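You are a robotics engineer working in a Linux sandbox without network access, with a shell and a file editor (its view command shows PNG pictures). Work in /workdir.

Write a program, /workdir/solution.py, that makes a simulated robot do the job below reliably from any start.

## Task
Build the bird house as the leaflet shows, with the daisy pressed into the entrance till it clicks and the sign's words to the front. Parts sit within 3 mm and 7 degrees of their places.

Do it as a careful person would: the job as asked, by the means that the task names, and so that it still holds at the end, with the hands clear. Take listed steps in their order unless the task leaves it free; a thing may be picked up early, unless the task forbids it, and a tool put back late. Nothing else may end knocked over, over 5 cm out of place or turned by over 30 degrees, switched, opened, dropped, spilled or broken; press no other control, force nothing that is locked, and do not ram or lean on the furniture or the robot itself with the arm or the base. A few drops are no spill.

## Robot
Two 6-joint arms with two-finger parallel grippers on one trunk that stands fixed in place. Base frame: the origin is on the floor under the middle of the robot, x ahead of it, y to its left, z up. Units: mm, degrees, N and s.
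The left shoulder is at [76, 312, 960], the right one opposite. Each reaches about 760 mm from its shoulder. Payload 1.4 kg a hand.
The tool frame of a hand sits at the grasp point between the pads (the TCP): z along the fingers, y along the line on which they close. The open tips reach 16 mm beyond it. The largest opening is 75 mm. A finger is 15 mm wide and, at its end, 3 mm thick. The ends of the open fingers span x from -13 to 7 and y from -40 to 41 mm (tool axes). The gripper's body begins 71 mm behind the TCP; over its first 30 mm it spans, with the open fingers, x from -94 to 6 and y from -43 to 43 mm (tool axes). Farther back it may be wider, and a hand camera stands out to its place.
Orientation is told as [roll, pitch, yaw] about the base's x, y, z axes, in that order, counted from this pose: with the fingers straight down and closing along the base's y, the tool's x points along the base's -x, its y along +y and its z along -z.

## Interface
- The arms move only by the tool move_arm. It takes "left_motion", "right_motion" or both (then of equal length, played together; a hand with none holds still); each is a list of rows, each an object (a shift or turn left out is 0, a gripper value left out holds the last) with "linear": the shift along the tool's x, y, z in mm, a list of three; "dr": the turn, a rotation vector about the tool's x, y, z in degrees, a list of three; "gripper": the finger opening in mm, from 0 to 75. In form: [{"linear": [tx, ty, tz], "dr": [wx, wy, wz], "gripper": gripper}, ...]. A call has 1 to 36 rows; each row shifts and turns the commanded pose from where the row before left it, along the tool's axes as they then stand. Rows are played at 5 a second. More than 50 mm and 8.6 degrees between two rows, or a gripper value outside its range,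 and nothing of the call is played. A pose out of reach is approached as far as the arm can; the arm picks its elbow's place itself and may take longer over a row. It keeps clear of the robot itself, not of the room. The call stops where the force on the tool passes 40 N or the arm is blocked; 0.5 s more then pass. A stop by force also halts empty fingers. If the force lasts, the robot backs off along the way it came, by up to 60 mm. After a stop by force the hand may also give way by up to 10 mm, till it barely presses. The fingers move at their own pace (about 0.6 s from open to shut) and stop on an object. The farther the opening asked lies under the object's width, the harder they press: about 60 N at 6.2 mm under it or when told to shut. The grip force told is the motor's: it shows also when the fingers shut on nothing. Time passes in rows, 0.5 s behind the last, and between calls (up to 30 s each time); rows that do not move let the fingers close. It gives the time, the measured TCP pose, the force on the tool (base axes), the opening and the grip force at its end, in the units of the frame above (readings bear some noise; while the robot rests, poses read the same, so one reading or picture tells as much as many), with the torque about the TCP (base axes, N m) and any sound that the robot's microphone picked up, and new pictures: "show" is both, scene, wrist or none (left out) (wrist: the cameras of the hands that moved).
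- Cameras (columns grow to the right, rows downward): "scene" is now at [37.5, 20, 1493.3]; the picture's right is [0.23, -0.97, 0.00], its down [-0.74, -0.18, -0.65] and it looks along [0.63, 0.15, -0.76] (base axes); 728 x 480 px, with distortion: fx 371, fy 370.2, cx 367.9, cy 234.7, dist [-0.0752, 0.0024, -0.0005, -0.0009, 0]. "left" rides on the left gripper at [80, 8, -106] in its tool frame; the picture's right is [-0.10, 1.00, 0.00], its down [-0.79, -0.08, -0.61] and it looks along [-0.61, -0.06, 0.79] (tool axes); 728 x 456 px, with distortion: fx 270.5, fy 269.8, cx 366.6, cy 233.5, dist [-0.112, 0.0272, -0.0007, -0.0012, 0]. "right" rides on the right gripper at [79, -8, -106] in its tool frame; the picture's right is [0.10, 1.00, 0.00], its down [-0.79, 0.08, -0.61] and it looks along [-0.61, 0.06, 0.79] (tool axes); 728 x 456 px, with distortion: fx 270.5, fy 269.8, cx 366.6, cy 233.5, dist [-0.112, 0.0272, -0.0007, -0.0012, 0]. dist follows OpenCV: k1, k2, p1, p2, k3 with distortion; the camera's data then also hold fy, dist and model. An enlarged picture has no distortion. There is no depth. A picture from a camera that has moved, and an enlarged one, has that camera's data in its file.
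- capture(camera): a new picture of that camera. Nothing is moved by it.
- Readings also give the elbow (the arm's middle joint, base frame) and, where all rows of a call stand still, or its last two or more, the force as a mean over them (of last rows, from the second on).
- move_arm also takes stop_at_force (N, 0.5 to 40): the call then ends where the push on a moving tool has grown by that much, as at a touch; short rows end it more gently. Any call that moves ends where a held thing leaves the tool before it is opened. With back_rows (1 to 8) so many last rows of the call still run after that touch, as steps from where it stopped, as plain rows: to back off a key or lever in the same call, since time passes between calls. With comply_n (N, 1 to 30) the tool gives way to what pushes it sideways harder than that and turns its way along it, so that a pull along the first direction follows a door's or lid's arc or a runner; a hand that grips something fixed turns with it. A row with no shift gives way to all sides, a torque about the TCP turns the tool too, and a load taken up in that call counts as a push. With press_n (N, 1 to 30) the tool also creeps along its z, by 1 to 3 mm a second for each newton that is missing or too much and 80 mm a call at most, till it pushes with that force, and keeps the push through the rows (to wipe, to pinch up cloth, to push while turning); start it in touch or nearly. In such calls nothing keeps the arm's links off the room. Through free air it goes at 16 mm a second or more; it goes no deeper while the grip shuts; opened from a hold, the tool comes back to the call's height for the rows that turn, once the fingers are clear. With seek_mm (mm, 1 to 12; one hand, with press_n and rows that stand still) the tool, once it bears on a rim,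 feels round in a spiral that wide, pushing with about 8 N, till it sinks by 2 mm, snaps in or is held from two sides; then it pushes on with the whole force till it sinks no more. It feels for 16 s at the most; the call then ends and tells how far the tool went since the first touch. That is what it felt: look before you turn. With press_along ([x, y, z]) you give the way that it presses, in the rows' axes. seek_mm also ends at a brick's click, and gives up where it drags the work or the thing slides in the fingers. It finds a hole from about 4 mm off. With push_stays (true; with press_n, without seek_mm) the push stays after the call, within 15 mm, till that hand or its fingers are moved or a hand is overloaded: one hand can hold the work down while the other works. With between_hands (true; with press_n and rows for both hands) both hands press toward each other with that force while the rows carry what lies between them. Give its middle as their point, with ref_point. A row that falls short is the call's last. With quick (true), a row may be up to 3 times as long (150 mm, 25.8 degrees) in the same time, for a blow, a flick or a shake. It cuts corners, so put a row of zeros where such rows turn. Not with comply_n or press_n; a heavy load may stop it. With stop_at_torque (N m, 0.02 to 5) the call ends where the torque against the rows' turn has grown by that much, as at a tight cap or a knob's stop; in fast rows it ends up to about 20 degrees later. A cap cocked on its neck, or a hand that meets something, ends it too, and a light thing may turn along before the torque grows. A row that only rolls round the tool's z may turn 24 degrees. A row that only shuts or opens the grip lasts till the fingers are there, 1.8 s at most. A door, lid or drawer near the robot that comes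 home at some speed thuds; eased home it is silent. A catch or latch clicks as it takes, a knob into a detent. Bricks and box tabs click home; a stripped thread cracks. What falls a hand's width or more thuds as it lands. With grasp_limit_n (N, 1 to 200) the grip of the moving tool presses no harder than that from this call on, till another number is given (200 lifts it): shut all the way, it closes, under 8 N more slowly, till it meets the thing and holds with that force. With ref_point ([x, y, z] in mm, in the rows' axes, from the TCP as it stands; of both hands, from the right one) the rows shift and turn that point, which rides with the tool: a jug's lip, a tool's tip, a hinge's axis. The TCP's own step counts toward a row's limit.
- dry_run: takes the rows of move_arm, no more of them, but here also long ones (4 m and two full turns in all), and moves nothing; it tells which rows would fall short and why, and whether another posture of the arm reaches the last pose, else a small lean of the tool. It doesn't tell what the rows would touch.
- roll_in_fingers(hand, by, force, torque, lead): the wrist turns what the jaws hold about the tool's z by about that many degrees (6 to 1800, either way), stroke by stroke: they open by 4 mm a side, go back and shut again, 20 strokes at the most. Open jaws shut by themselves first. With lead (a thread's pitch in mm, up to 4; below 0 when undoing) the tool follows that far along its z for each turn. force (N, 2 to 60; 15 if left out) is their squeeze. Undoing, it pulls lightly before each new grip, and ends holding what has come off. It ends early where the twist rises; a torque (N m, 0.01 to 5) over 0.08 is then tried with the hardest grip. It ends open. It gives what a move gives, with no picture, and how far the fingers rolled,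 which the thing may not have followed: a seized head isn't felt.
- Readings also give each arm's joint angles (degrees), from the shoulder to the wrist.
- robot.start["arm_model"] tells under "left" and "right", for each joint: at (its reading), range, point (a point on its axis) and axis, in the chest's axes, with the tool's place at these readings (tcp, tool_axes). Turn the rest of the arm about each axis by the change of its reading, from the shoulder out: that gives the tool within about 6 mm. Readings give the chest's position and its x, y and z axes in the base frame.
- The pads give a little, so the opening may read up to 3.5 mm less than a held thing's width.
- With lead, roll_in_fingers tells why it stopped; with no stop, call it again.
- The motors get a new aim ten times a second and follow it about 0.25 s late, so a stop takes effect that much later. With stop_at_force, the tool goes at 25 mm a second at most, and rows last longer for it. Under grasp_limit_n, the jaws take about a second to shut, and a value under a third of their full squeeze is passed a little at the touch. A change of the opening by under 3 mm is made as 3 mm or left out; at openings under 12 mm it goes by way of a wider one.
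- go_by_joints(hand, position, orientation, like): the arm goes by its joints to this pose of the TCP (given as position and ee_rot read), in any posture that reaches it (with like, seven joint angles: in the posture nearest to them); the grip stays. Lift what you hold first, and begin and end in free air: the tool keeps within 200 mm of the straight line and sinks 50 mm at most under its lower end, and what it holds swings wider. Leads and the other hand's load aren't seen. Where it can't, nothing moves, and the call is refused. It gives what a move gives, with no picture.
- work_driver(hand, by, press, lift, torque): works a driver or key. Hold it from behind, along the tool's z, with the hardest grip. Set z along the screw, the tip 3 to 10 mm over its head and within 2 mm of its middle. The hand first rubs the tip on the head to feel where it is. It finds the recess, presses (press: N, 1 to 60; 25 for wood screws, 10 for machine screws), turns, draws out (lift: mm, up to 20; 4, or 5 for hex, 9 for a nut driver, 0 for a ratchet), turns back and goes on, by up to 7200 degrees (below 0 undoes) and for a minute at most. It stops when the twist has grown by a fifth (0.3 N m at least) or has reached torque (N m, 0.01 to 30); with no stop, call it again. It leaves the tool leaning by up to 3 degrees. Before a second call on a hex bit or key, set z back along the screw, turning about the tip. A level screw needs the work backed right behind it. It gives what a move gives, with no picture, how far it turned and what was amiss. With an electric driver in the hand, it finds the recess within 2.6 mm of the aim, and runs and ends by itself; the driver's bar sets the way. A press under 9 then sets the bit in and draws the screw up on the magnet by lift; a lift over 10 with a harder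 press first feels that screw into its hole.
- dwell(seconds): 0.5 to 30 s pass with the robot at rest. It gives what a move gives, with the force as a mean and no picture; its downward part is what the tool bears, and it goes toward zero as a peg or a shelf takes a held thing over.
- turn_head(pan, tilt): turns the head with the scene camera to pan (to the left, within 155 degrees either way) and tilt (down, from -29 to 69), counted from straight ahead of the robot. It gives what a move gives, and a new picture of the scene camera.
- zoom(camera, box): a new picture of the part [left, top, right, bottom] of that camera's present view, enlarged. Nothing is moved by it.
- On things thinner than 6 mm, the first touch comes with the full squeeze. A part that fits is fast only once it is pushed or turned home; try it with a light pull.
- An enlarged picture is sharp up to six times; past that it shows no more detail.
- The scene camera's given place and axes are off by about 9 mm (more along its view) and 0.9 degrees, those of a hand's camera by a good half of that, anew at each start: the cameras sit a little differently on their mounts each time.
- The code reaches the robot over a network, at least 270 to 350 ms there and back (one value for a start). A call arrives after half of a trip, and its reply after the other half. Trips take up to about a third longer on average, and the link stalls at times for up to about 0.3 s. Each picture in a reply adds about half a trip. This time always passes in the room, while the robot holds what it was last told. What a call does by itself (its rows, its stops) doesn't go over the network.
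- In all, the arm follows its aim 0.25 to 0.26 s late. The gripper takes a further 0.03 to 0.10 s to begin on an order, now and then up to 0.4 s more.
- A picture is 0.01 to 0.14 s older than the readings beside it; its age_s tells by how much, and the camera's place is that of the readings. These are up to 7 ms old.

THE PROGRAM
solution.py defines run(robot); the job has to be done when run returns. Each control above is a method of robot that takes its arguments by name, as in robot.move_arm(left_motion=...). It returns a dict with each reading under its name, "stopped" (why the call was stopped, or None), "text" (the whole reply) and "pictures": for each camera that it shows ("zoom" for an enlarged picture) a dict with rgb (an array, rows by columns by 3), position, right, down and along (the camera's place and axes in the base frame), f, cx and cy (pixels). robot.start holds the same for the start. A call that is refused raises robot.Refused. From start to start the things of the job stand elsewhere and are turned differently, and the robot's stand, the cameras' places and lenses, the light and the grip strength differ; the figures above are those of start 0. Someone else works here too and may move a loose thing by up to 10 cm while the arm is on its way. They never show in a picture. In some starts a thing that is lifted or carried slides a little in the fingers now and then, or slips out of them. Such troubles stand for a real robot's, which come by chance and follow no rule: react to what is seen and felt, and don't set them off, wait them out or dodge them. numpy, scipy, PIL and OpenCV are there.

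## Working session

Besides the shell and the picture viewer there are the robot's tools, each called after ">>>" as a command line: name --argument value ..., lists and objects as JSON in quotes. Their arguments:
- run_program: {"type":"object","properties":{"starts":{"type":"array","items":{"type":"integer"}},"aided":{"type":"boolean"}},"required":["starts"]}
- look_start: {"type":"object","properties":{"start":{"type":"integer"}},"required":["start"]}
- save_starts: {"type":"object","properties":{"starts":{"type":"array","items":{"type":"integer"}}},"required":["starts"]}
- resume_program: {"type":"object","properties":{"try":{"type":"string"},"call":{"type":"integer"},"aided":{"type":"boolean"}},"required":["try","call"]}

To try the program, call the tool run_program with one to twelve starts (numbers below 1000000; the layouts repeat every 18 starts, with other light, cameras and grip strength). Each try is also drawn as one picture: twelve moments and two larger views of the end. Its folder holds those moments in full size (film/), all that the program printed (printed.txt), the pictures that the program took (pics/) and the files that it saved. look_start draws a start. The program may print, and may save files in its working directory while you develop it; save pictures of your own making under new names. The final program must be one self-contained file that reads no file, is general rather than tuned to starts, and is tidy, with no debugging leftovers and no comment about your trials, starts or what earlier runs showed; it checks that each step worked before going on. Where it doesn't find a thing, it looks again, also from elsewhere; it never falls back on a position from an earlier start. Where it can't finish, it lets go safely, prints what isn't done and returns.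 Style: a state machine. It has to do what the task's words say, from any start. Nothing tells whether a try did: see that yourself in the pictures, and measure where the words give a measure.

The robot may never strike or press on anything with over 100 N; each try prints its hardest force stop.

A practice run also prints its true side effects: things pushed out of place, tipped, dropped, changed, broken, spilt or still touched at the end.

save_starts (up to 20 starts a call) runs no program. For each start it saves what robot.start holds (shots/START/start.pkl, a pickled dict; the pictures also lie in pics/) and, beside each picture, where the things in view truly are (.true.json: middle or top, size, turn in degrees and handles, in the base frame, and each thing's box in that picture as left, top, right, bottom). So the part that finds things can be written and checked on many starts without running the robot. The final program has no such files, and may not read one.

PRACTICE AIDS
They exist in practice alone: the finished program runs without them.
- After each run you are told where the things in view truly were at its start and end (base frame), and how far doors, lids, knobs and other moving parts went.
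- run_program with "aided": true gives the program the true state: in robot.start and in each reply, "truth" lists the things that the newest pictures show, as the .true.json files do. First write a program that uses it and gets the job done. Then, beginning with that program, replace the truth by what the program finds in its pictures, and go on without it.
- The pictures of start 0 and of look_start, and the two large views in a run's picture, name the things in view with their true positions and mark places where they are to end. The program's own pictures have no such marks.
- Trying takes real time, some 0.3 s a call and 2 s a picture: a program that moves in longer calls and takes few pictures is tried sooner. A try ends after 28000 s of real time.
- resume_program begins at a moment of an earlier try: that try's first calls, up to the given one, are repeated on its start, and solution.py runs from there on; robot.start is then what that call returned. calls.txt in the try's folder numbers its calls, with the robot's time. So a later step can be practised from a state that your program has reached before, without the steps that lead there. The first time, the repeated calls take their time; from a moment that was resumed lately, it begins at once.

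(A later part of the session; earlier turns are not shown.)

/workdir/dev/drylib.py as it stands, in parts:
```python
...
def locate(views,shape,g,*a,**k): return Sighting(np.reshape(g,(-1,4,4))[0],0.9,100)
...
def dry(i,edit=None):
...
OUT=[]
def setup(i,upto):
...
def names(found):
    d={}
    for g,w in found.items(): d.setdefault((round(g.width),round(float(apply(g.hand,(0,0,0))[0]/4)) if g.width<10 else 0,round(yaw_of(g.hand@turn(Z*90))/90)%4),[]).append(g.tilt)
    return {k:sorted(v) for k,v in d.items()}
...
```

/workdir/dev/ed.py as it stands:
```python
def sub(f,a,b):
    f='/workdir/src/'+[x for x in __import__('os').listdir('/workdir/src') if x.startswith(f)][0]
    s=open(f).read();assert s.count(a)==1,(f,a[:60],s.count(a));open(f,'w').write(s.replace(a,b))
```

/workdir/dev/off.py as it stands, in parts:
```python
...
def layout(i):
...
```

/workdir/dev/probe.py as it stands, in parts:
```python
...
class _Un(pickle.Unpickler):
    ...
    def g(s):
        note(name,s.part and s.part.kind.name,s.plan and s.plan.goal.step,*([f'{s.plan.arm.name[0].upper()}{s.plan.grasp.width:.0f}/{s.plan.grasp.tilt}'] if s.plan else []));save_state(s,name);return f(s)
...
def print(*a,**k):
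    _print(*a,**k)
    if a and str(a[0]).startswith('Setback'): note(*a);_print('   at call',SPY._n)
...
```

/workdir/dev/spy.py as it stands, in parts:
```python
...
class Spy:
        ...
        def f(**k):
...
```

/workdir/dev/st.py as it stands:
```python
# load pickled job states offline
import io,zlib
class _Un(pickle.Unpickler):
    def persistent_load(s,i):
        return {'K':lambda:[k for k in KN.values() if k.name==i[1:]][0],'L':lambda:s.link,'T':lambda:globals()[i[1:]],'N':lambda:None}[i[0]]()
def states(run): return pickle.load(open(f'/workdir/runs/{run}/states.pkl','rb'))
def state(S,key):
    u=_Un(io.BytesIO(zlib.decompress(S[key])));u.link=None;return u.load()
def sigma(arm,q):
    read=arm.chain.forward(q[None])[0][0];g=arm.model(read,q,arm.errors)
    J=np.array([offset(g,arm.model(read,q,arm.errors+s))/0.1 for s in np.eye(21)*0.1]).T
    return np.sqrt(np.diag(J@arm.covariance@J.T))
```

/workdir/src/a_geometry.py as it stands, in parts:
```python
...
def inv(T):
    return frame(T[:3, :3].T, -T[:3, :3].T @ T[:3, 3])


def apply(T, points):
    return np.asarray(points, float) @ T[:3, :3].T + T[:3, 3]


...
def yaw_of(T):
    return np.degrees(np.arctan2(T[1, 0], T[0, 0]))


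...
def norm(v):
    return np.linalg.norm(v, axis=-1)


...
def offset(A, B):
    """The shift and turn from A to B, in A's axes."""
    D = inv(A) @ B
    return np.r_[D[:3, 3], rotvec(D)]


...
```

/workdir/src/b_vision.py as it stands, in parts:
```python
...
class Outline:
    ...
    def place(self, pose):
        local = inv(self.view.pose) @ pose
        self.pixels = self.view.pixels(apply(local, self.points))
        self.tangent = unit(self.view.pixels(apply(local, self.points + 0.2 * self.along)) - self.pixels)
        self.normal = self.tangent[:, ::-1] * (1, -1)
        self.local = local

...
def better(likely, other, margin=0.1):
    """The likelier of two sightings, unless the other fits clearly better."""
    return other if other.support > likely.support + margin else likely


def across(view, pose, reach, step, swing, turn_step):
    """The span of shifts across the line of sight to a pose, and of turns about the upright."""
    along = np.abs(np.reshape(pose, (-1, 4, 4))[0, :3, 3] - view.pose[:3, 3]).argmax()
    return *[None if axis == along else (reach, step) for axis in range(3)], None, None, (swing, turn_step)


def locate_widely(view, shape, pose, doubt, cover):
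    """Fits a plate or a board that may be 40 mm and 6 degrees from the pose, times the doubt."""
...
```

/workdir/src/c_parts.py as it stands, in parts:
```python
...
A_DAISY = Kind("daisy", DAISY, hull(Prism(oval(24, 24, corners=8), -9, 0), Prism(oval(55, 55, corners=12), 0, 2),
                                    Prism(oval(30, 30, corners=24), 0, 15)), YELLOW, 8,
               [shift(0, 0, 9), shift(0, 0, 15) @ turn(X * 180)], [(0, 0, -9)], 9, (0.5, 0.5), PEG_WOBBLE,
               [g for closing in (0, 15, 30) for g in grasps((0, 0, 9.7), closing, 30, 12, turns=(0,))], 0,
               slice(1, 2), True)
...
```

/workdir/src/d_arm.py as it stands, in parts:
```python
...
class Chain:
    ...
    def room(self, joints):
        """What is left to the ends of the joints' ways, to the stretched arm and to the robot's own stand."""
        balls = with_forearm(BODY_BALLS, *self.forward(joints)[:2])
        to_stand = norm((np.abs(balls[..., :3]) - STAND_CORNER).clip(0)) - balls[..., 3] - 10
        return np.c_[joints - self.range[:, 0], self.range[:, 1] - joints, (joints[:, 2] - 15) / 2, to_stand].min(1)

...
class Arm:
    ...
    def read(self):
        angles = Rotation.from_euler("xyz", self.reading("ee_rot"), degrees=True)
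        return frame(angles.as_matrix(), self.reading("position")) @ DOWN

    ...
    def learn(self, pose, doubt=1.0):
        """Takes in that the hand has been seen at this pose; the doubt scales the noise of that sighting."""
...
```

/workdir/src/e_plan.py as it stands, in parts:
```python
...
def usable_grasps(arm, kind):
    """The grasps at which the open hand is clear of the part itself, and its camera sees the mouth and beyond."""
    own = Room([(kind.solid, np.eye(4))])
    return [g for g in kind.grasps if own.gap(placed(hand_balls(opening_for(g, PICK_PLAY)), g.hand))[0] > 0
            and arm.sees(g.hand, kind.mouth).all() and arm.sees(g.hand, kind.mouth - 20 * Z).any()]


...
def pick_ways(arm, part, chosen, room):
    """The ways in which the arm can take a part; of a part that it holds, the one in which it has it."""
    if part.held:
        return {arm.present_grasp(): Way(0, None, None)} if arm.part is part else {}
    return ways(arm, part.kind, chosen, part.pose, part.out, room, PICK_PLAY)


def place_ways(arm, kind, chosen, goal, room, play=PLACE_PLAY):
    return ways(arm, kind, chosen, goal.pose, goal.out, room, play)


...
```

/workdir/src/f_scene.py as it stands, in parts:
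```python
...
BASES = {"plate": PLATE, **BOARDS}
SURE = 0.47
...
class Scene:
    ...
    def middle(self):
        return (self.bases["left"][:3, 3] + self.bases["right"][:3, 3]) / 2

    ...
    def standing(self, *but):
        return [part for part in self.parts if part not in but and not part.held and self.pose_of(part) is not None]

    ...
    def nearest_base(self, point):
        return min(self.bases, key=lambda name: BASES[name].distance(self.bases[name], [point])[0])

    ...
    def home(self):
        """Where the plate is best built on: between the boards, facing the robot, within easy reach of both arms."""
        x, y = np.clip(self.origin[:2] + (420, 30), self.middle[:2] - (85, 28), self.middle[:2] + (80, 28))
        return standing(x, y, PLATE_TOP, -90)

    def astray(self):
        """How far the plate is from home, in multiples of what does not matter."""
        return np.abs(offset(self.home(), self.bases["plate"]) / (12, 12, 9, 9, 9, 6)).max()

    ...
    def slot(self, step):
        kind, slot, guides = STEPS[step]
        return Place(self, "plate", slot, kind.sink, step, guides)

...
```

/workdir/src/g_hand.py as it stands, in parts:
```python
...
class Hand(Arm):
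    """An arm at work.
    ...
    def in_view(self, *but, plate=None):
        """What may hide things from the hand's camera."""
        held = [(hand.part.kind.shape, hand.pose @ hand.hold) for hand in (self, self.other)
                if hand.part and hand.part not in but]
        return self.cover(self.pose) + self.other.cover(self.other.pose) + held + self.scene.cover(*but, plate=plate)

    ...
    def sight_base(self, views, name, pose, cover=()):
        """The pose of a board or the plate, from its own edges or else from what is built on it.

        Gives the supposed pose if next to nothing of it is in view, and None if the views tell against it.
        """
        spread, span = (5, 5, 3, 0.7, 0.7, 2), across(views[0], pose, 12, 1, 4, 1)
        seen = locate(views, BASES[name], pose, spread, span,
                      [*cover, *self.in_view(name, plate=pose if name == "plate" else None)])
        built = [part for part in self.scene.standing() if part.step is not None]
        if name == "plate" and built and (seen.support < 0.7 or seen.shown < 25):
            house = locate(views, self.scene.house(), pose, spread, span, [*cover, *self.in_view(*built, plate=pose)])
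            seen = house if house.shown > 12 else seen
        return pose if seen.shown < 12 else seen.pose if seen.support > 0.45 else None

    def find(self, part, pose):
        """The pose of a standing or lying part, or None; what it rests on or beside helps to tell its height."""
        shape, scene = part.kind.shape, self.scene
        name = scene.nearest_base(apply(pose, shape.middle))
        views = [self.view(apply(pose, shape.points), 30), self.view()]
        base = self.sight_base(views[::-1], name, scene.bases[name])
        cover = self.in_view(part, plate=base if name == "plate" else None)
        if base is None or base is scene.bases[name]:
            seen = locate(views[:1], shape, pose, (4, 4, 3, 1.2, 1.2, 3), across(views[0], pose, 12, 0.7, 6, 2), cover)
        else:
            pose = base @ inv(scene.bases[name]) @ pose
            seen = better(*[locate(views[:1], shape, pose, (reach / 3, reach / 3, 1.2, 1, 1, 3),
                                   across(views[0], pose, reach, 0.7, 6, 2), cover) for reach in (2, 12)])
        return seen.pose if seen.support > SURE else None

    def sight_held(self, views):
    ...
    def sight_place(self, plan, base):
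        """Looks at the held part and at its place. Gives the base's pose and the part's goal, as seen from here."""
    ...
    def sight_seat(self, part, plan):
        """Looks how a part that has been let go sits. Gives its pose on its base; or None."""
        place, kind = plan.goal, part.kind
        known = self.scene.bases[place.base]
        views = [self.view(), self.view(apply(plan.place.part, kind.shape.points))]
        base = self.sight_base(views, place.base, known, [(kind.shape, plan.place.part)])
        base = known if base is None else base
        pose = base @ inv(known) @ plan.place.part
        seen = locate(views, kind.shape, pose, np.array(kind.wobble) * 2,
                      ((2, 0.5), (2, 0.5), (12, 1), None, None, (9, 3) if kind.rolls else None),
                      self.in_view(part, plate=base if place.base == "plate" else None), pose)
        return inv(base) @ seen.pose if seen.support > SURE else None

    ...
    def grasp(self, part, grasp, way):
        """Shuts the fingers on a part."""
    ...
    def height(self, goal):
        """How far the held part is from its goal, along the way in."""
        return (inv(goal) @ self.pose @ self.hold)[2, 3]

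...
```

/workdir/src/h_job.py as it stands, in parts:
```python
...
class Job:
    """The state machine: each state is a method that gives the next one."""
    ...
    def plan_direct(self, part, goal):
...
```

View /workdir/dev/v.png

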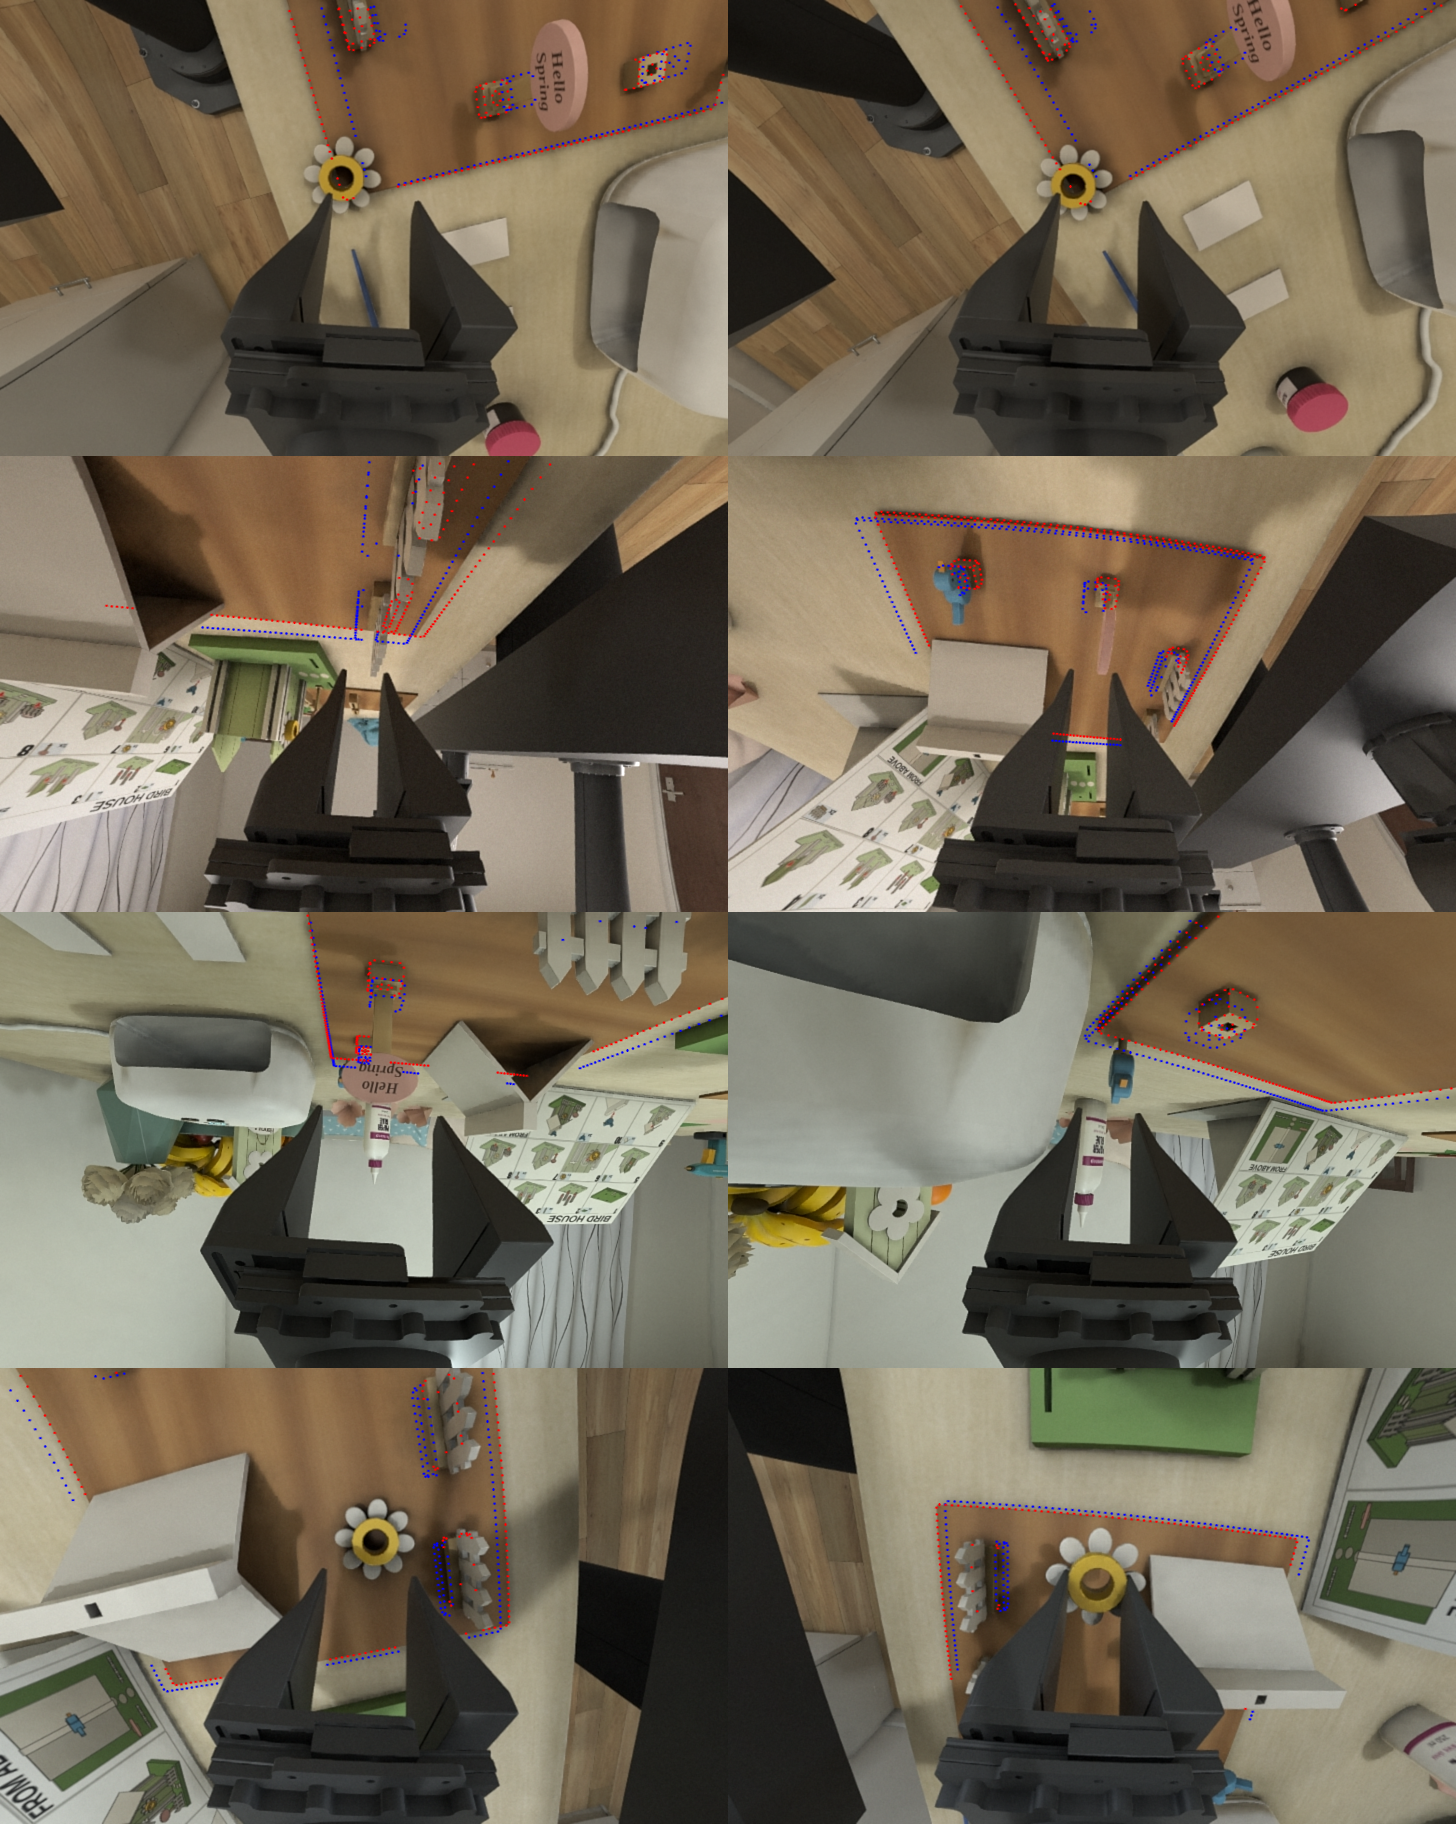

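```bash
cd /workdir && python - <<'E'
exec(open('/workdir/dev/ed.py').read())
sub('g_hand','''        spread, span = (5, 5, 3, 0.7, 0.7, 2), across(views[0], pose, 12, 1, 4, 1)
        seen = locate(views, BASES[name], pose, spread, span,
                      [*cover, *self.in_view(name, plate=pose if name == "plate" else None)])
        built = [part for part in self.scene.standing() if part.step is not None]
        if name == "plate" and built and (seen.support < 0.7 or seen.shown < 25):
            house = locate(views, self.scene.house(), pose, spread, span, [*cover, *self.in_view(*built, plate=pose)])
            seen = house if house.shown > 12 else seen
        return pose if seen.shown < 12 else seen.pose if seen.support > 0.45 else None

    def find(self, part, pose):
        """The pose of a standing or lying part, or None; what it rests on or beside helps to tell its height."""
        shape, scene = part.kind.shape, self.scene
        name = scene.nearest_base(apply(pose, shape.middle))
        views = [self.view(apply(pose, shape.points), 30), self.view()]
        base = self.sight_base(views[::-1], name, scene.bases[name])
        cover = self.in_view(part, plate=base if name == "plate" else None)
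        if base is None or base is scene.bases[name]:
            seen = locate(views[:1], shape, pose, (4, 4, 3, 1.2, 1.2, 3), across(views[0], pose, 12, 0.7, 6, 2), cover)
        else:
            pose = base @ inv(scene.bases[name]) @ pose
            seen = better(*[locate(views[:1], shape, pose, (reach / 3, reach / 3, 1.2, 1, 1, 3),
                                   across(views[0], pose, reach, 0.7, 6, 2), cover) for reach in (2, 12)])
        return seen.pose if seen.support > SURE else None
''','''        def fit(shape, *own):
            hiding = [*cover, *self.in_view(*own, plate=pose if name == "plate" else None)]
            near = locate(views, shape, pose, (5, 5, 3, 0.7, 0.7, 2), across(views[0], pose, 12, 1, 4, 1), hiding)
            if near.support > 0.65 or near.shown < 12:
                return near
            return better(near, locate_widely(views[0], shape, pose, 0.7, hiding))

        seen = fit(BASES[name], name)
        built = [part for part in self.scene.standing() if part.step is not None]
        if name == "plate" and built and (seen.support < 0.7 or seen.shown < 25):
            house = fit(self.scene.house(), *built)
            seen = house if house.shown > 12 and (house.support > 0.5 or seen.shown < 25) else seen
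        return pose if seen.shown < 12 else seen.pose if seen.support > 0.5 else None

    def take_note(self, name, base):
        """Learns from a base that has been sighted about where it is known to be. Gives its pose thereafter."""
        known, before = self.scene.bases[name], self.pose
        miss = np.abs(offset(known, base)) / ((10, 10, 10, 3, 3, 3) if name == "plate" else (30, 30, 15, 3, 3, 3))
        if base is not known and miss.max() < 1:
            self.learn(known @ inv(base) @ before, 1.5 if name == "plate" else 3)
            base = self.pose @ inv(before) @ base
        return base

    def find(self, part, pose):
        """The pose of a standing or lying part, or None; what it rests on or beside helps to tell its height."""
        shape, scene = part.kind.shape, self.scene
        name = scene.nearest_base(apply(pose, shape.middle))
        base = self.sight_base([self.view()], name, scene.bases[name])
        anchored = base is not None and base is not scene.bases[name]
        if anchored:
            base = self.take_note(name, base)
            pose = base @ inv(scene.bases[name]) @ pose
        view = self.view(apply(pose, shape.points), 30)
        cover = self.in_view(part, plate=base if name == "plate" else None)
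        seen = better(*[locate([view], shape, pose, (reach / 3, reach / 3, 1.2 if anchored else 3, 1, 1, 3),
                               across(view, pose, reach, 0.7, 6, 2), cover)
                        for reach in ((2, 12) if anchored else (10, 20))])
        return seen.pose if seen.support > SURE else None
''')
sub('g_hand','''        known = self.scene.bases[place.base]
        base, _ = self.sight_place(plan, known)
        if place.base == "plate" and base is not known and (np.abs(offset(known, base)) < (5, 5, 5, 2, 2, 2)).all():
            before = self.pose
            self.learn(known @ inv(base) @ before)
            base = self.pose @ inv(before) @ base
        self.refuge = self.pose
''','''        base = self.take_note(place.base, self.sight_place(plan, self.scene.bases[place.base])[0])
        self.refuge = self.pose
''')
E
cat > dev/t28.py <<'E'
exec(open('/workdir/dev/drylib.py').read());exec(open('/workdir/dev/st.py').read())
_f=Hand.find
def _find(s,part,pose):
    OUT[-1]+=f'[{norm(sigma(s,s.joints)[:3]):.1f}]';return _f(s,part,pose)
Hand.find=_find
_b=Hand.take_bearing
def _tb(s,n,*a):
    r=_b(s,n,*a);OUT.append(f'{n[0]}{a[0]}'+('' if r else 'X'));return r
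Hand.take_bearing=_tb
for i in sys.argv[1:]: dry(int(i))
E
export OMP_NUM_THREADS=1; python dev/t28.py 7 11 > /tmp/a0 2>&1 & python dev/t28.py 3 4 > /tmp/a1 2>&1; wait; cat /tmp/a0 /tmp/a1
```

```text
7 54s calls=313 rows=2965 built=14 p0 p-35 p35 l-70 l70 p0 p-35 p35 r-70 r70 pos:L20/20[3.1] pos:R20/30[2.6](turn>-90) pos:R20/30[3.3] pos:L20/30[2.9] pos:L20/30[3.1] sid:R4/30[2.8] sid:L4/30[2.3] pla:L71/40[2.7] ent:L4/30[2.0] dai:R30/-20[3.6] ent:L4/70[2.9] sig:R48/50[2.5] fen:R5/30[2.0] fen:L64/40[1.9] fen:R5/40[2.0] roo:R14/30[1.7] bir:R14/40[2.6] bir:R53/30[1.8] The bird house is built.
11 33s calls=304 rows=2885 built=14 p0 p-35 p35 l-70 l70 p0 p-35 p35 r-70 r70 pos:L20/30[3.8] pos:R20/30[2.2](turn>-134) pos:R20/30[2.7](turn>-90) pos:L20/30[3.0] pos:L20/30[2.6] pos:L20/20[2.5] sid:L4/30[2.0] sid:L4/30[2.1] pla:L71/40[2.4] ent:L71/30[1.6] dai:R30/-20[2.7] ent:L4/70[3.1] sig:R6/10[2.2] fen:R64/40[2.2] fen:R5/30[2.3] roo:R14/30[1.9] bir:R14/30[2.3] bir:R53/30[2.0] The bird house is built.
3 64s calls=186 rows=1883 built=8 p0 p-35 p35 l-70 l70 p0 p-35 p35 r-70 r70 pos:R20/10[4.2] pos:R20/30[2.1](turn>-90) pos:L20/0[2.5] pos:L20/30[2.2] pos:L20/0[2.3] pos:L20/0[2.3] sid:R4/30[2.3] sid:L4/20[2.3] pla:L4/30[1.9] ent:L4/30[1.7] Setback: the daisy cannot be brought to its place. Setback: the daisy cannot be brought to its place. Setback: the daisy cannot be brought to its place. Setback: the daisy cannot be brought to its place. Setback: the daisy cannot be brought to its place.
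4 31s calls=296 rows=2810 built=14 p0 p-35 p35 l-70 l70 p0 p-35 p35 r-70 r70 pos:L20/20[3.2] pos:R20/30[2.4](turn>-88) pos:R20/40[3.0] pos:L20/20[3.1] pos:L20/30[2.7] sid:L4/30[2.2] sid:L4/30[2.1] pla:L71/30[2.2] ent:L4/30[2.0] dai:R30/-20[2.5] ent:L4/70[2.7] sig:R6/10[2.4] fen:R5/30[2.2] fen:R64/40[1.6] fen:R5/30[2.2] roo:R14/30[1.7] bir:R14/40[2.2] The bird house is built.
```

```bash
cd /workdir && cat dev/t11.py; cat > dev/t29.py <<'E'
exec(open('/workdir/dev/drylib.py').read())
for i in map(int,sys.argv[1:]):
    job=setup(i,8);sc=job.scene;goal=sc.slot(8);part=sc.parts[8];print(i,sc.middle.round(),sc.bases['plate'][:2,3].round(),part.pose[:3,3].round())
    for h in job.hands:
        U=usable_grasps(h,A_DAISY)
        print('  ',h.name,'pick',sorted({g.tilt for g in pick_ways(h,part,U,h.room(part))}),'place',sorted({g.tilt for g in place_ways(h,A_DAISY,U,goal,h.room(part))}))
E
OMP_NUM_THREADS=1 python dev/t29.py $(seq 0 17)
```

```text
exec(open('/workdir/dev/drylib.py').read())
step=int(sys.argv[1])
for i in map(int,sys.argv[2:]):
    OUT=[];job=setup(i,step);t=time.time()
    globals()['print']=lambda *a,**k:OUT.append(str(a[0]))
    try: job.run(job.survey)
    except Exception: OUT.append(traceback.format_exc(limit=-3))
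    del globals()['print']
    print(i,f'{time.time()-t:.0f}s',' '.join(OUT),flush=True)
0 [485.  46. 756.] [420.  30.] [ 467. -214.  765.]
   left pick [] place [-30, -20]
   right pick [-30, -20, -10, 0, 10, 20, 30] place [-30, -20]
1 [404.  55. 756.] [420.  30.] [ 386. -142.  765.]
   left pick [-10, 20, 30] place [-30, -20]
   right pick [-30, -20, -10, 0, 10, 20, 30] place [-30, -20]
2 [533. 101. 756.] [448.  73.] [ 494. -148.  765.]
   left pick [] place [-30, -20, -10]
   right pick [-30, -20, -10, 0, 10, 20, 30] place [-30, -20, -10]
3 [340.  19. 756.] [420.  30.] [ 325. -214.  765.]
   left pick [30] place [-30, -20]
   right pick [-30, -20, -10, 0, 10, 20, 30] place [-30, -20]
4 [399.  21. 756.] [420.  30.] [ 354. -225.  765.]
   left pick [30] place [-30, -20]
   right pick [-30, -20, -10, 0, 10, 20, 30] place [-30, -20]
5 [443.  95. 756.] [420.  67.] [ 412. -183.  765.]
   left pick [30] place [-30, -20]
   right pick [-30, -20, -10, 0, 10, 20, 30] place [-30, -20]
6 [348.  -3. 756.] [420.  25.] [ 199. -391.  765.]
   left pick [] place [-30, -20]
   right pick [-30, -20, -10, 0] place [-30, -20]
7 [493. -50. 756.] [420. -22.] [ 350. -466.  765.]
   left pick [] place [-30, -20]
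   right pick [-30, -20, -10, 0, 10, 20, 30] place [-30, -20]
8 [548.  57. 756.] [463.  30.] [ 505. -170.  765.]
   left pick [] place [-30, -20, -10]
   right pick [-30, -20, -10, 0, 10, 20, 30] place [-30, -20, -10]
9 [490.  -4. 756.] [420.  24.] [ 426. -289.  765.]
   left pick [] place [-30, -20]
   right pick [-30, -20, -10, 0, 10, 20, 30] place [-30, -20]
10 [496.  59. 756.] [420.  31.] [ 473. -212.  765.]
   left pick [] place [-30, -20]
   right pick [-30, -20, -10, 0, 10, 20, 30] place [-30, -20]
11 [535.  -8. 756.] [450.  20.] [ 501. -268.  765.]
   left pick [] place [-30, -20, -10]
   right pick [-30, -20, -10, 0, 10, 20, 30] place [-30, -20, -10]
12 [339.  47. 756.] [419.  30.] [ 260. -373.  765.]
   left pick [] place [-30, -20]
   right pick [-30, -20, -10, 0, 10, 20, 30] place [-30, -20]
13 [386. -51. 756.] [420. -23.] [ 351. -286.  765.]
   left pick [] place [-30, -20]
   right pick [-30, -20, -10, 0, 10, 20, 30] place [-30, -20]
14 [492.   5. 756.] [420.  30.] [ 380. -409.  765.]
   left pick [] place [-30, -20]
   right pick [-30, -20, -10, 0, 10, 20, 30] place [-30, -20]
15 [405.  67. 756.] [420.  39.] [371. -95. 765.]
   left pick [-10, 0, 10, 20, 30] place [-30, -20]
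   right pick [-30, -20, -10, 0, 10, 20, 30] place [-30, -20]
16 [387. -53. 756.] [420. -25.] [ 326. -338.  765.]
   left pick [] place [-30, -20]
   right pick [-30, -20, -10, 0, 10, 20, 30] place [-30, -20]
17 [393.  17. 756.] [420.  30.] [ 359. -200.  765.]
   left pick [30] place [-30, -20]
   right pick [-30, -20, -10, 0, 10, 20, 30] place [-30, -20]
```

```bash
cd /workdir && cat > dev/t30.py <<'E'
exec(open('/workdir/dev/drylib.py').read())
i=int(sys.argv[1])
for step in map(int,sys.argv[2:]):
    job=setup(i,step);sc=job.scene;part=sc.parts[step];print('step',step,part.kind.name)
    for x in (395,405,415,425,435,445,455,465):
        sc.bases['plate']=standing(x,sc.home()[1,3],766,-90);goal=sc.slot(step);o=[]
        for h in job.hands:
            U=usable_grasps(h,part.kind);f=place_ways(h,part.kind,U,goal,h.room(part))
            o.append(f'{h.name[0]} n={len(f)} best={min([g.cost+w.cost for g,w in f.items()],default=99):.1f} '+str({k[0]:(v[0],v[-1]) for k,v in names(f).items()}))
        print('  ',x,*o)
E
export OMP_NUM_THREADS=1; python dev/t30.py 4 0 4 5 6 7 8 > /tmp/a0 & python dev/t30.py 4 9 10 11 12 13 > /tmp/a1; wait; cat /tmp/a0 /tmp/a1
```

```text
step 0 post
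   395 l n=9 best=0.5 {20: (10, 50)} r n=12 best=0.4 {20: (-40, 50)}
   405 l n=8 best=0.5 {20: (20, 50)} r n=14 best=0.4 {20: (-40, 50)}
   415 l n=8 best=0.5 {20: (20, 50)} r n=13 best=0.4 {20: (-50, 50)}
   425 l n=8 best=0.5 {20: (20, 50)} r n=14 best=0.5 {20: (-50, 50)}
   435 l n=8 best=0.5 {20: (20, 50)} r n=16 best=0.5 {20: (-50, 50)}
   445 l n=6 best=0.6 {20: (30, 50)} r n=16 best=0.5 {20: (-50, 50)}
   455 l n=6 best=0.6 {20: (30, 50)} r n=16 best=0.5 {20: (-50, 50)}
   465 l n=8 best=0.7 {20: (-40, 50)} r n=14 best=0.6 {20: (-50, 50)}
step 4 side wall
   395 l n=12 best=0.7 {4: (20, 30)} r n=12 best=0.7 {4: (20, 30)}
   405 l n=12 best=0.7 {4: (20, 30)} r n=12 best=0.7 {4: (20, 30)}
   415 l n=11 best=0.7 {4: (30, 30)} r n=12 best=0.7 {4: (20, 30)}
   425 l n=10 best=0.8 {4: (30, 30)} r n=12 best=0.7 {4: (20, 30)}
   435 l n=9 best=0.8 {4: (30, 30)} r n=11 best=0.7 {4: (30, 30)}
   445 l n=8 best=0.9 {4: (30, 30)} r n=10 best=0.8 {4: (30, 30)}
   455 l n=8 best=0.9 {4: (30, 30)} r n=9 best=0.8 {4: (30, 30)}
   465 l n=8 best=1.1 {4: (30, 30)} r n=8 best=0.8 {4: (30, 30)}
step 5 side wall
   395 l n=15 best=0.6 {4: (10, 10)} r n=8 best=1.0 {4: (30, 30)}
   405 l n=15 best=0.6 {4: (10, 10)} r n=7 best=1.2 {4: (30, 40)}
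   415 l n=15 best=0.6 {4: (10, 10)} r n=6 best=1.3 {4: (30, 40)}
   425 l n=14 best=0.6 {4: (10, 10)} r n=5 best=1.4 {4: (30, 40)}
   435 l n=13 best=0.6 {4: (10, 10)} r n=4 best=1.4 {4: (40, 40)}
   445 l n=12 best=0.7 {4: (20, 30)} r n=4 best=1.5 {4: (40, 40)}
   455 l n=12 best=0.7 {4: (20, 30)} r n=4 best=1.6 {4: (40, 40)}
   465 l n=12 best=0.7 {4: (20, 30)} r n=4 best=1.8 {4: (40, 40)}
step 6 plain gable
   395 l n=11 best=1.5 {4: (-50, -20), 71: (30, 40)} r n=4 best=3.7 {71: (30, 50)}
   405 l n=11 best=2.5 {4: (-50, -20), 71: (30, 40)} r n=3 best=3.7 {71: (40, 50)}
   415 l n=9 best=3.4 {71: (30, 40), 4: (-50, -20)} r n=3 best=3.8 {71: (40, 50)}
   425 l n=9 best=3.5 {71: (30, 40), 4: (-60, -30)} r n=3 best=3.8 {71: (40, 50)}
   435 l n=9 best=3.6 {71: (30, 40), 4: (-60, -30)} r n=3 best=3.9 {71: (40, 50)}
   445 l n=9 best=3.6 {71: (30, 40), 4: (-60, -30)} r n=3 best=4.2 {71: (40, 50)}
   455 l n=7 best=3.7 {71: (40, 40), 4: (-60, -30)} r n=3 best=5.4 {71: (40, 50)}
   465 l n=6 best=3.7 {71: (40, 40), 4: (-60, -40)} r n=1 best=6.4 {71: (50, 50)}
step 7 entrance gable
   395 l n=7 best=0.8 {4: (20, 30), 71: (20, 40)} r n=7 best=0.8 {4: (20, 30), 71: (20, 50)}
   405 l n=7 best=0.8 {4: (20, 30), 71: (20, 40)} r n=7 best=0.8 {4: (20, 30), 71: (20, 50)}
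   415 l n=7 best=0.8 {4: (20, 30), 71: (20, 40)} r n=5 best=0.9 {4: (30, 30), 71: (30, 50)}
   425 l n=7 best=0.9 {4: (20, 30), 71: (20, 40)} r n=5 best=0.9 {4: (30, 30), 71: (30, 50)}
   435 l n=8 best=0.9 {4: (-40, -40), 71: (20, 40)} r n=5 best=1.0 {4: (30, 30), 71: (30, 50)}
   445 l n=10 best=0.9 {4: (-40, -30), 71: (20, 40)} r n=5 best=1.1 {4: (30, 30), 71: (30, 50)}
   455 l n=10 best=1.0 {4: (-50, -30), 71: (20, 40)} r n=5 best=1.4 {4: (30, 30), 71: (30, 50)}
   465 l n=10 best=1.1 {4: (-50, -30), 71: (20, 40)} r n=4 best=3.6 {71: (30, 50)}
step 8 daisy
   395 l n=3 best=4.3 {30: (-20, -20)} r n=3 best=4.3 {30: (-20, -20)}
   405 l n=6 best=2.5 {30: (-30, -20)} r n=6 best=2.5 {30: (-30, -20)}
   415 l n=6 best=2.2 {30: (-30, -20)} r n=6 best=2.2 {30: (-30, -20)}
   425 l n=6 best=2.0 {30: (-30, -20)} r n=8 best=2.0 {30: (-30, -10)}
   435 l n=7 best=1.9 {30: (-30, -10)} r n=8 best=1.9 {30: (-30, -10)}
   445 l n=9 best=1.8 {30: (-30, -10)} r n=9 best=1.8 {30: (-30, -10)}
   455 l n=9 best=1.7 {30: (-30, -10)} r n=9 best=1.5 {30: (-30, -10)}
   465 l n=9 best=1.6 {30: (-30, -10)} r n=9 best=1.4 {30: (-30, -10)}
step 9 sign
   395 l n=15 best=2.1 {48: (40, 70), 6: (-60, -20)} r n=7 best=2.5 {48: (40, 70), 6: (10, 10)}
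   405 l n=16 best=2.1 {48: (40, 70), 6: (-60, -20)} r n=8 best=2.6 {48: (40, 70), 6: (10, 10)}
   415 l n=16 best=2.1 {48: (40, 70), 6: (-60, -20)} r n=8 best=2.5 {48: (40, 70), 6: (10, 10)}
   425 l n=16 best=2.1 {48: (40, 70), 6: (-60, -20)} r n=7 best=2.4 {48: (40, 70)}
   435 l n=17 best=2.1 {48: (40, 70), 6: (-60, -20)} r n=7 best=2.2 {48: (40, 70)}
   445 l n=17 best=2.1 {48: (40, 70), 6: (-60, -20)} r n=7 best=2.1 {48: (40, 70)}
   455 l n=17 best=2.1 {48: (40, 70), 6: (-60, -20)} r n=7 best=2.1 {48: (40, 70)}
   465 l n=17 best=2.0 {48: (40, 70), 6: (-60, -20)} r n=7 best=2.1 {48: (40, 70)}
step 10 fence
   395 l n=0 best=99.0 {} r n=2 best=4.3 {64: (-25, -20)}
   405 l n=3 best=2.7 {64: (35, 45)} r n=5 best=2.7 {64: (-30, 45)}
   415 l n=6 best=2.1 {64: (35, 55)} r n=6 best=2.1 {64: (35, 55)}
   425 l n=7 best=1.8 {64: (35, 55)} r n=7 best=1.8 {64: (35, 55)}
   435 l n=7 best=1.6 {64: (35, 55)} r n=7 best=1.6 {64: (35, 55)}
   445 l n=7 best=1.4 {64: (35, 55)} r n=7 best=1.4 {64: (35, 55)}
   455 l n=7 best=1.3 {64: (35, 55)} r n=7 best=1.3 {64: (35, 55)}
   465 l n=7 best=1.2 {64: (35, 55)} r n=7 best=1.2 {64: (35, 55)}
step 11 fence
   395 l n=5 best=2.2 {5: (0, 0)} r n=11 best=1.5 {5: (50, 50)}
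   405 l n=8 best=2.1 {64: (35, 45), 5: (0, 0)} r n=14 best=1.5 {64: (35, 45), 5: (50, 50)}
   415 l n=10 best=1.7 {64: (35, 55), 5: (0, 0)} r n=18 best=1.5 {64: (35, 55), 5: (-40, -40)}
   425 l n=11 best=1.5 {64: (35, 55), 5: (0, 0)} r n=20 best=1.5 {64: (35, 55), 5: (-50, -40)}
   435 l n=10 best=1.3 {64: (35, 55), 5: (0, 0)} r n=21 best=1.3 {64: (35, 55), 5: (-50, -40)}
   445 l n=10 best=1.1 {64: (35, 55), 5: (0, 0)} r n=21 best=1.1 {64: (35, 55), 5: (-40, -40)}
   455 l n=10 best=1.0 {64: (35, 55), 5: (0, 0)} r n=21 best=1.0 {64: (35, 55), 5: (-40, -40)}
   465 l n=9 best=0.9 {64: (35, 55), 5: (0, 0)} r n=22 best=0.9 {64: (35, 55), 5: (-40, -40)}
step 12 roof
   395 l n=8 best=0.4 {14: (20, 90)} r n=8 best=0.5 {14: (20, 90)}
   405 l n=8 best=0.4 {14: (20, 90)} r n=8 best=0.6 {14: (20, 90)}
   415 l n=8 best=0.5 {14: (20, 90)} r n=7 best=0.6 {14: (30, 90)}
   425 l n=8 best=0.5 {14: (20, 90)} r n=7 best=0.7 {14: (30, 90)}
   435 l n=8 best=0.5 {14: (20, 90)} r n=7 best=0.7 {14: (30, 90)}
   445 l n=8 best=0.5 {14: (20, 90)} r n=7 best=0.8 {14: (30, 90)}
   455 l n=8 best=0.5 {14: (20, 90)} r n=7 best=0.8 {14: (30, 90)}
   465 l n=7 best=0.6 {14: (30, 90)} r n=6 best=0.9 {14: (40, 90)}
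step 13 bird
   395 l n=23 best=1.4 {14: (-40, -40), 53: (20, 90)} r n=20 best=1.4 {14: (30, 90), 53: (30, 90)}
   405 l n=24 best=1.4 {14: (-50, -30), 53: (20, 90)} r n=20 best=1.5 {14: (30, 90), 53: (30, 90)}
   415 l n=24 best=1.5 {14: (-50, -30), 53: (20, 90)} r n=20 best=1.5 {14: (30, 90), 53: (30, 90)}
   425 l n=25 best=1.5 {14: (-50, -20), 53: (20, 90)} r n=20 best=1.6 {14: (30, 90), 53: (30, 90)}
   435 l n=24 best=1.6 {14: (-50, -20), 53: (30, 90)} r n=18 best=1.6 {14: (40, 90), 53: (40, 90)}
   445 l n=24 best=1.6 {14: (-50, -20), 53: (30, 90)} r n=18 best=1.8 {14: (40, 90), 53: (40, 90)}
   455 l n=24 best=1.7 {14: (-60, -20), 53: (30, 90)} r n=20 best=1.9 {14: (40, 90), 53: (40, 100)}
   465 l n=23 best=1.8 {14: (-60, -30), 53: (30, 90)} r n=19 best=2.0 {14: (50, 90), 53: (40, 100)}
```

```bash
cd /workdir && cat > dev/t31.py <<'E'
exec(open('/workdir/dev/drylib.py').read())
for i in map(int,sys.argv[1:]):
    job=setup(i,8);sc=job.scene;part=sc.parts[8];y=sc.home()[1,3];print(i,layout(i)[0][:2,3],yaw_of(layout(i)[0]))
    for x in (400,410,420,430,440):
        o=[]
        for dy,yaw in ((0,-90),(-12,-90),(12,-90),(0,-84),(0,-96)):
            sc.bases['plate']=standing(x,y+dy,766,yaw);p=job.plan_direct(part,sc.slot(8))
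            o.append(p and f'{p.arm.name[0]}{p.grasp.tilt}/{job.steadying[1].tilt} {p.cost:.1f}')
        print('  ',x,o)
E
export OMP_NUM_THREADS=1; python dev/t31.py 3 12 > /tmp/a0 & python dev/t31.py 6 16 > /tmp/a1; wait; cat /tmp/a0 /tmp/a1
```

```text
3 [331.  16.] -99.0
   400 ['r-20/70 3.5', 'r-20/70 3.5', 'r-20/70 3.5', 'r-20/70 3.4', 'r-20/70 3.4']
   410 ['r-20/70 3.0', 'r-20/70 3.0', 'r-20/70 3.0', 'r-20/70 3.0', 'r-20/70 3.0']
   420 ['r-20/70 2.7', 'r-20/70 2.7', 'r-20/70 2.7', 'r-20/70 2.7', 'r-20/70 2.8']
   430 ['r-20/70 2.5', 'r-20/70 2.5', 'r-20/70 2.5', 'r-20/70 2.5', 'r-20/70 2.5']
   440 ['r-20/70 2.4', 'r-20/70 2.4', 'r-20/70 2.4', 'r-20/70 2.4', 'r-20/70 2.4']
12 [350.  42.] -82.0
   400 ['r-20/70 3.3', 'r-20/70 3.3', 'r-20/70 3.3', 'r-20/70 3.2', 'r-20/70 3.2']
   410 ['r-20/70 2.8', 'r-20/70 2.8', 'r-20/70 2.8', 'r-20/70 2.8', 'r-20/70 2.8']
   420 ['r-20/70 2.7', 'r-20/70 2.7', 'r-20/70 2.7', 'r-20/70 2.6', 'r-20/70 2.6']
   430 ['r-20/70 2.4', 'r-20/70 2.4', 'r-20/70 2.4', 'r-20/70 2.4', 'r-20/70 2.4']
   440 ['r-20/70 2.3', 'r-20/70 2.3', 'r-20/70 2.3', 'r-20/70 2.3', 'r-20/70 2.4']
6 [396. -26.] 14.999999999999998
   400 ['r-20/70 3.7', 'r-20/70 3.7', 'r-20/70 3.7', 'r-20/70 3.6', 'r-20/70 3.6']
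   410 ['r-20/70 3.2', 'r-20/70 3.2', 'r-20/70 3.2', 'r-20/70 3.2', 'r-20/70 3.2']
   420 ['r-20/70 3.1', 'r-20/70 3.1', 'r-20/70 3.1', 'r-20/70 3.0', 'r-20/70 3.0']
   430 ['r-20/70 2.8', 'r-20/70 2.8', 'r-20/70 2.8', 'r-20/70 2.8', 'r-20/70 2.8']
   440 ['r-20/70 2.8', 'r-20/70 2.7', 'r-20/70 2.8', 'r-20/70 2.7', 'r-20/70 2.8']
16 [418. -63.] 5.0
   400 ['r-20/70 4.3', 'r-20/70 4.3', 'r-20/70 4.3', 'r-20/70 4.2', 'r-20/70 4.2']
   410 ['r-20/70 3.8', 'r-20/70 3.8', 'r-20/70 3.8', 'r-20/70 3.8', 'r-20/70 3.6']
   420 ['r-20/70 2.8', 'r-20/70 2.8', 'r-20/70 2.8', 'r-20/70 2.8', 'r-20/70 2.8']
   430 ['r-20/70 2.6', 'r-20/70 2.6', 'r-20/70 2.5', 'r-20/70 2.6', 'r-10/70 2.6']
   440 ['r-20/70 2.5', 'r-20/70 2.6', 'r-20/70 2.5', 'r-20/70 2.6', 'r-10/70 2.3']
```

```bash
cd /workdir && sed -i "s/OUT\[-1\]+=f'(turn>{yaw_of(s.scene.bases\[\"plate\"\]):.0f})'/OUT[-1]+=f'(turn>{s.scene.bases[\"plate\"][0,3]:.0f},{s.scene.bases[\"plate\"][1,3]:.0f},{yaw_of(s.scene.bases[\"plate\"]):.0f})'/" dev/drylib.py && cat > dev/t32.py <<'E'
exec(open('/workdir/dev/drylib.py').read())
_pd=Job.plan_direct
def pd(s,part,goal):
    r=_pd(s,part,goal)
    if part.kind is A_DAISY and r is None:
        sys.stdout.write(str((s.scene.bases['plate'][:3,3],s.scene.astray(),s.scene.origin,s.hands[0].errors.round(1),s.hands[1].errors.round(1),[h.pose[:3,3] for h in s.hands],[(len(pick_ways(h,part,usable_grasps(h,A_DAISY),h.room(part))),len(place_ways(h,A_DAISY,usable_grasps(h,A_DAISY),goal,h.room(part)))) for h in s.hands],s.scene.built(7).seat))+'\n'+' '.join(OUT));os._exit(sys.stdout.flush() or 0)
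    return r
import os
Job.plan_direct=pd
dry(3)
E
OMP_NUM_THREADS=1 python dev/t32.py
```

```text
(array([420.16,  46.79, 766.  ]), np.float64(0.009620109983885072), array([49.55, 39.34,  0.32]), array([ 1. , -0.6, -1.2,  2.5, -0.2, -0.3, -1.4,  0.1, -0.6, -0.5,  0.3,  0.1, 47.4, 36.5,  4.9,  2.4, -9.6, -1.7, -0.3, -0. ,  0. ]), array([ 3.1, -1.2, -0.6,  4.9, -0.1,  1.7, -1.1,  1.2, -3.6,  0.2, -0.1, -0.3, 51.7, 42.1, -4.3,  8.7, -2.2, -0.9,  0.5, -0.2,  0.2]), [array([ 256.46,  542.97, 1035.94]), array([ 248.31, -451.91, 1035.03])], [(3, 0), (15, 0)], array([[  1.,   0.,   0.,   0.],
       [  0.,   1.,   0., -20.],
       [  0.,   0.,   1.,   0.],
       [  0.,   0.,   0.,   1.]]))
pos:R20/10 pos:R20/30(turn>420,47,-90) pos:L20/0 pos:L20/30 pos:L20/0 pos:L20/0 sid:R4/30 sid:L4/20 pla:L4/30 ent:L4/30
```

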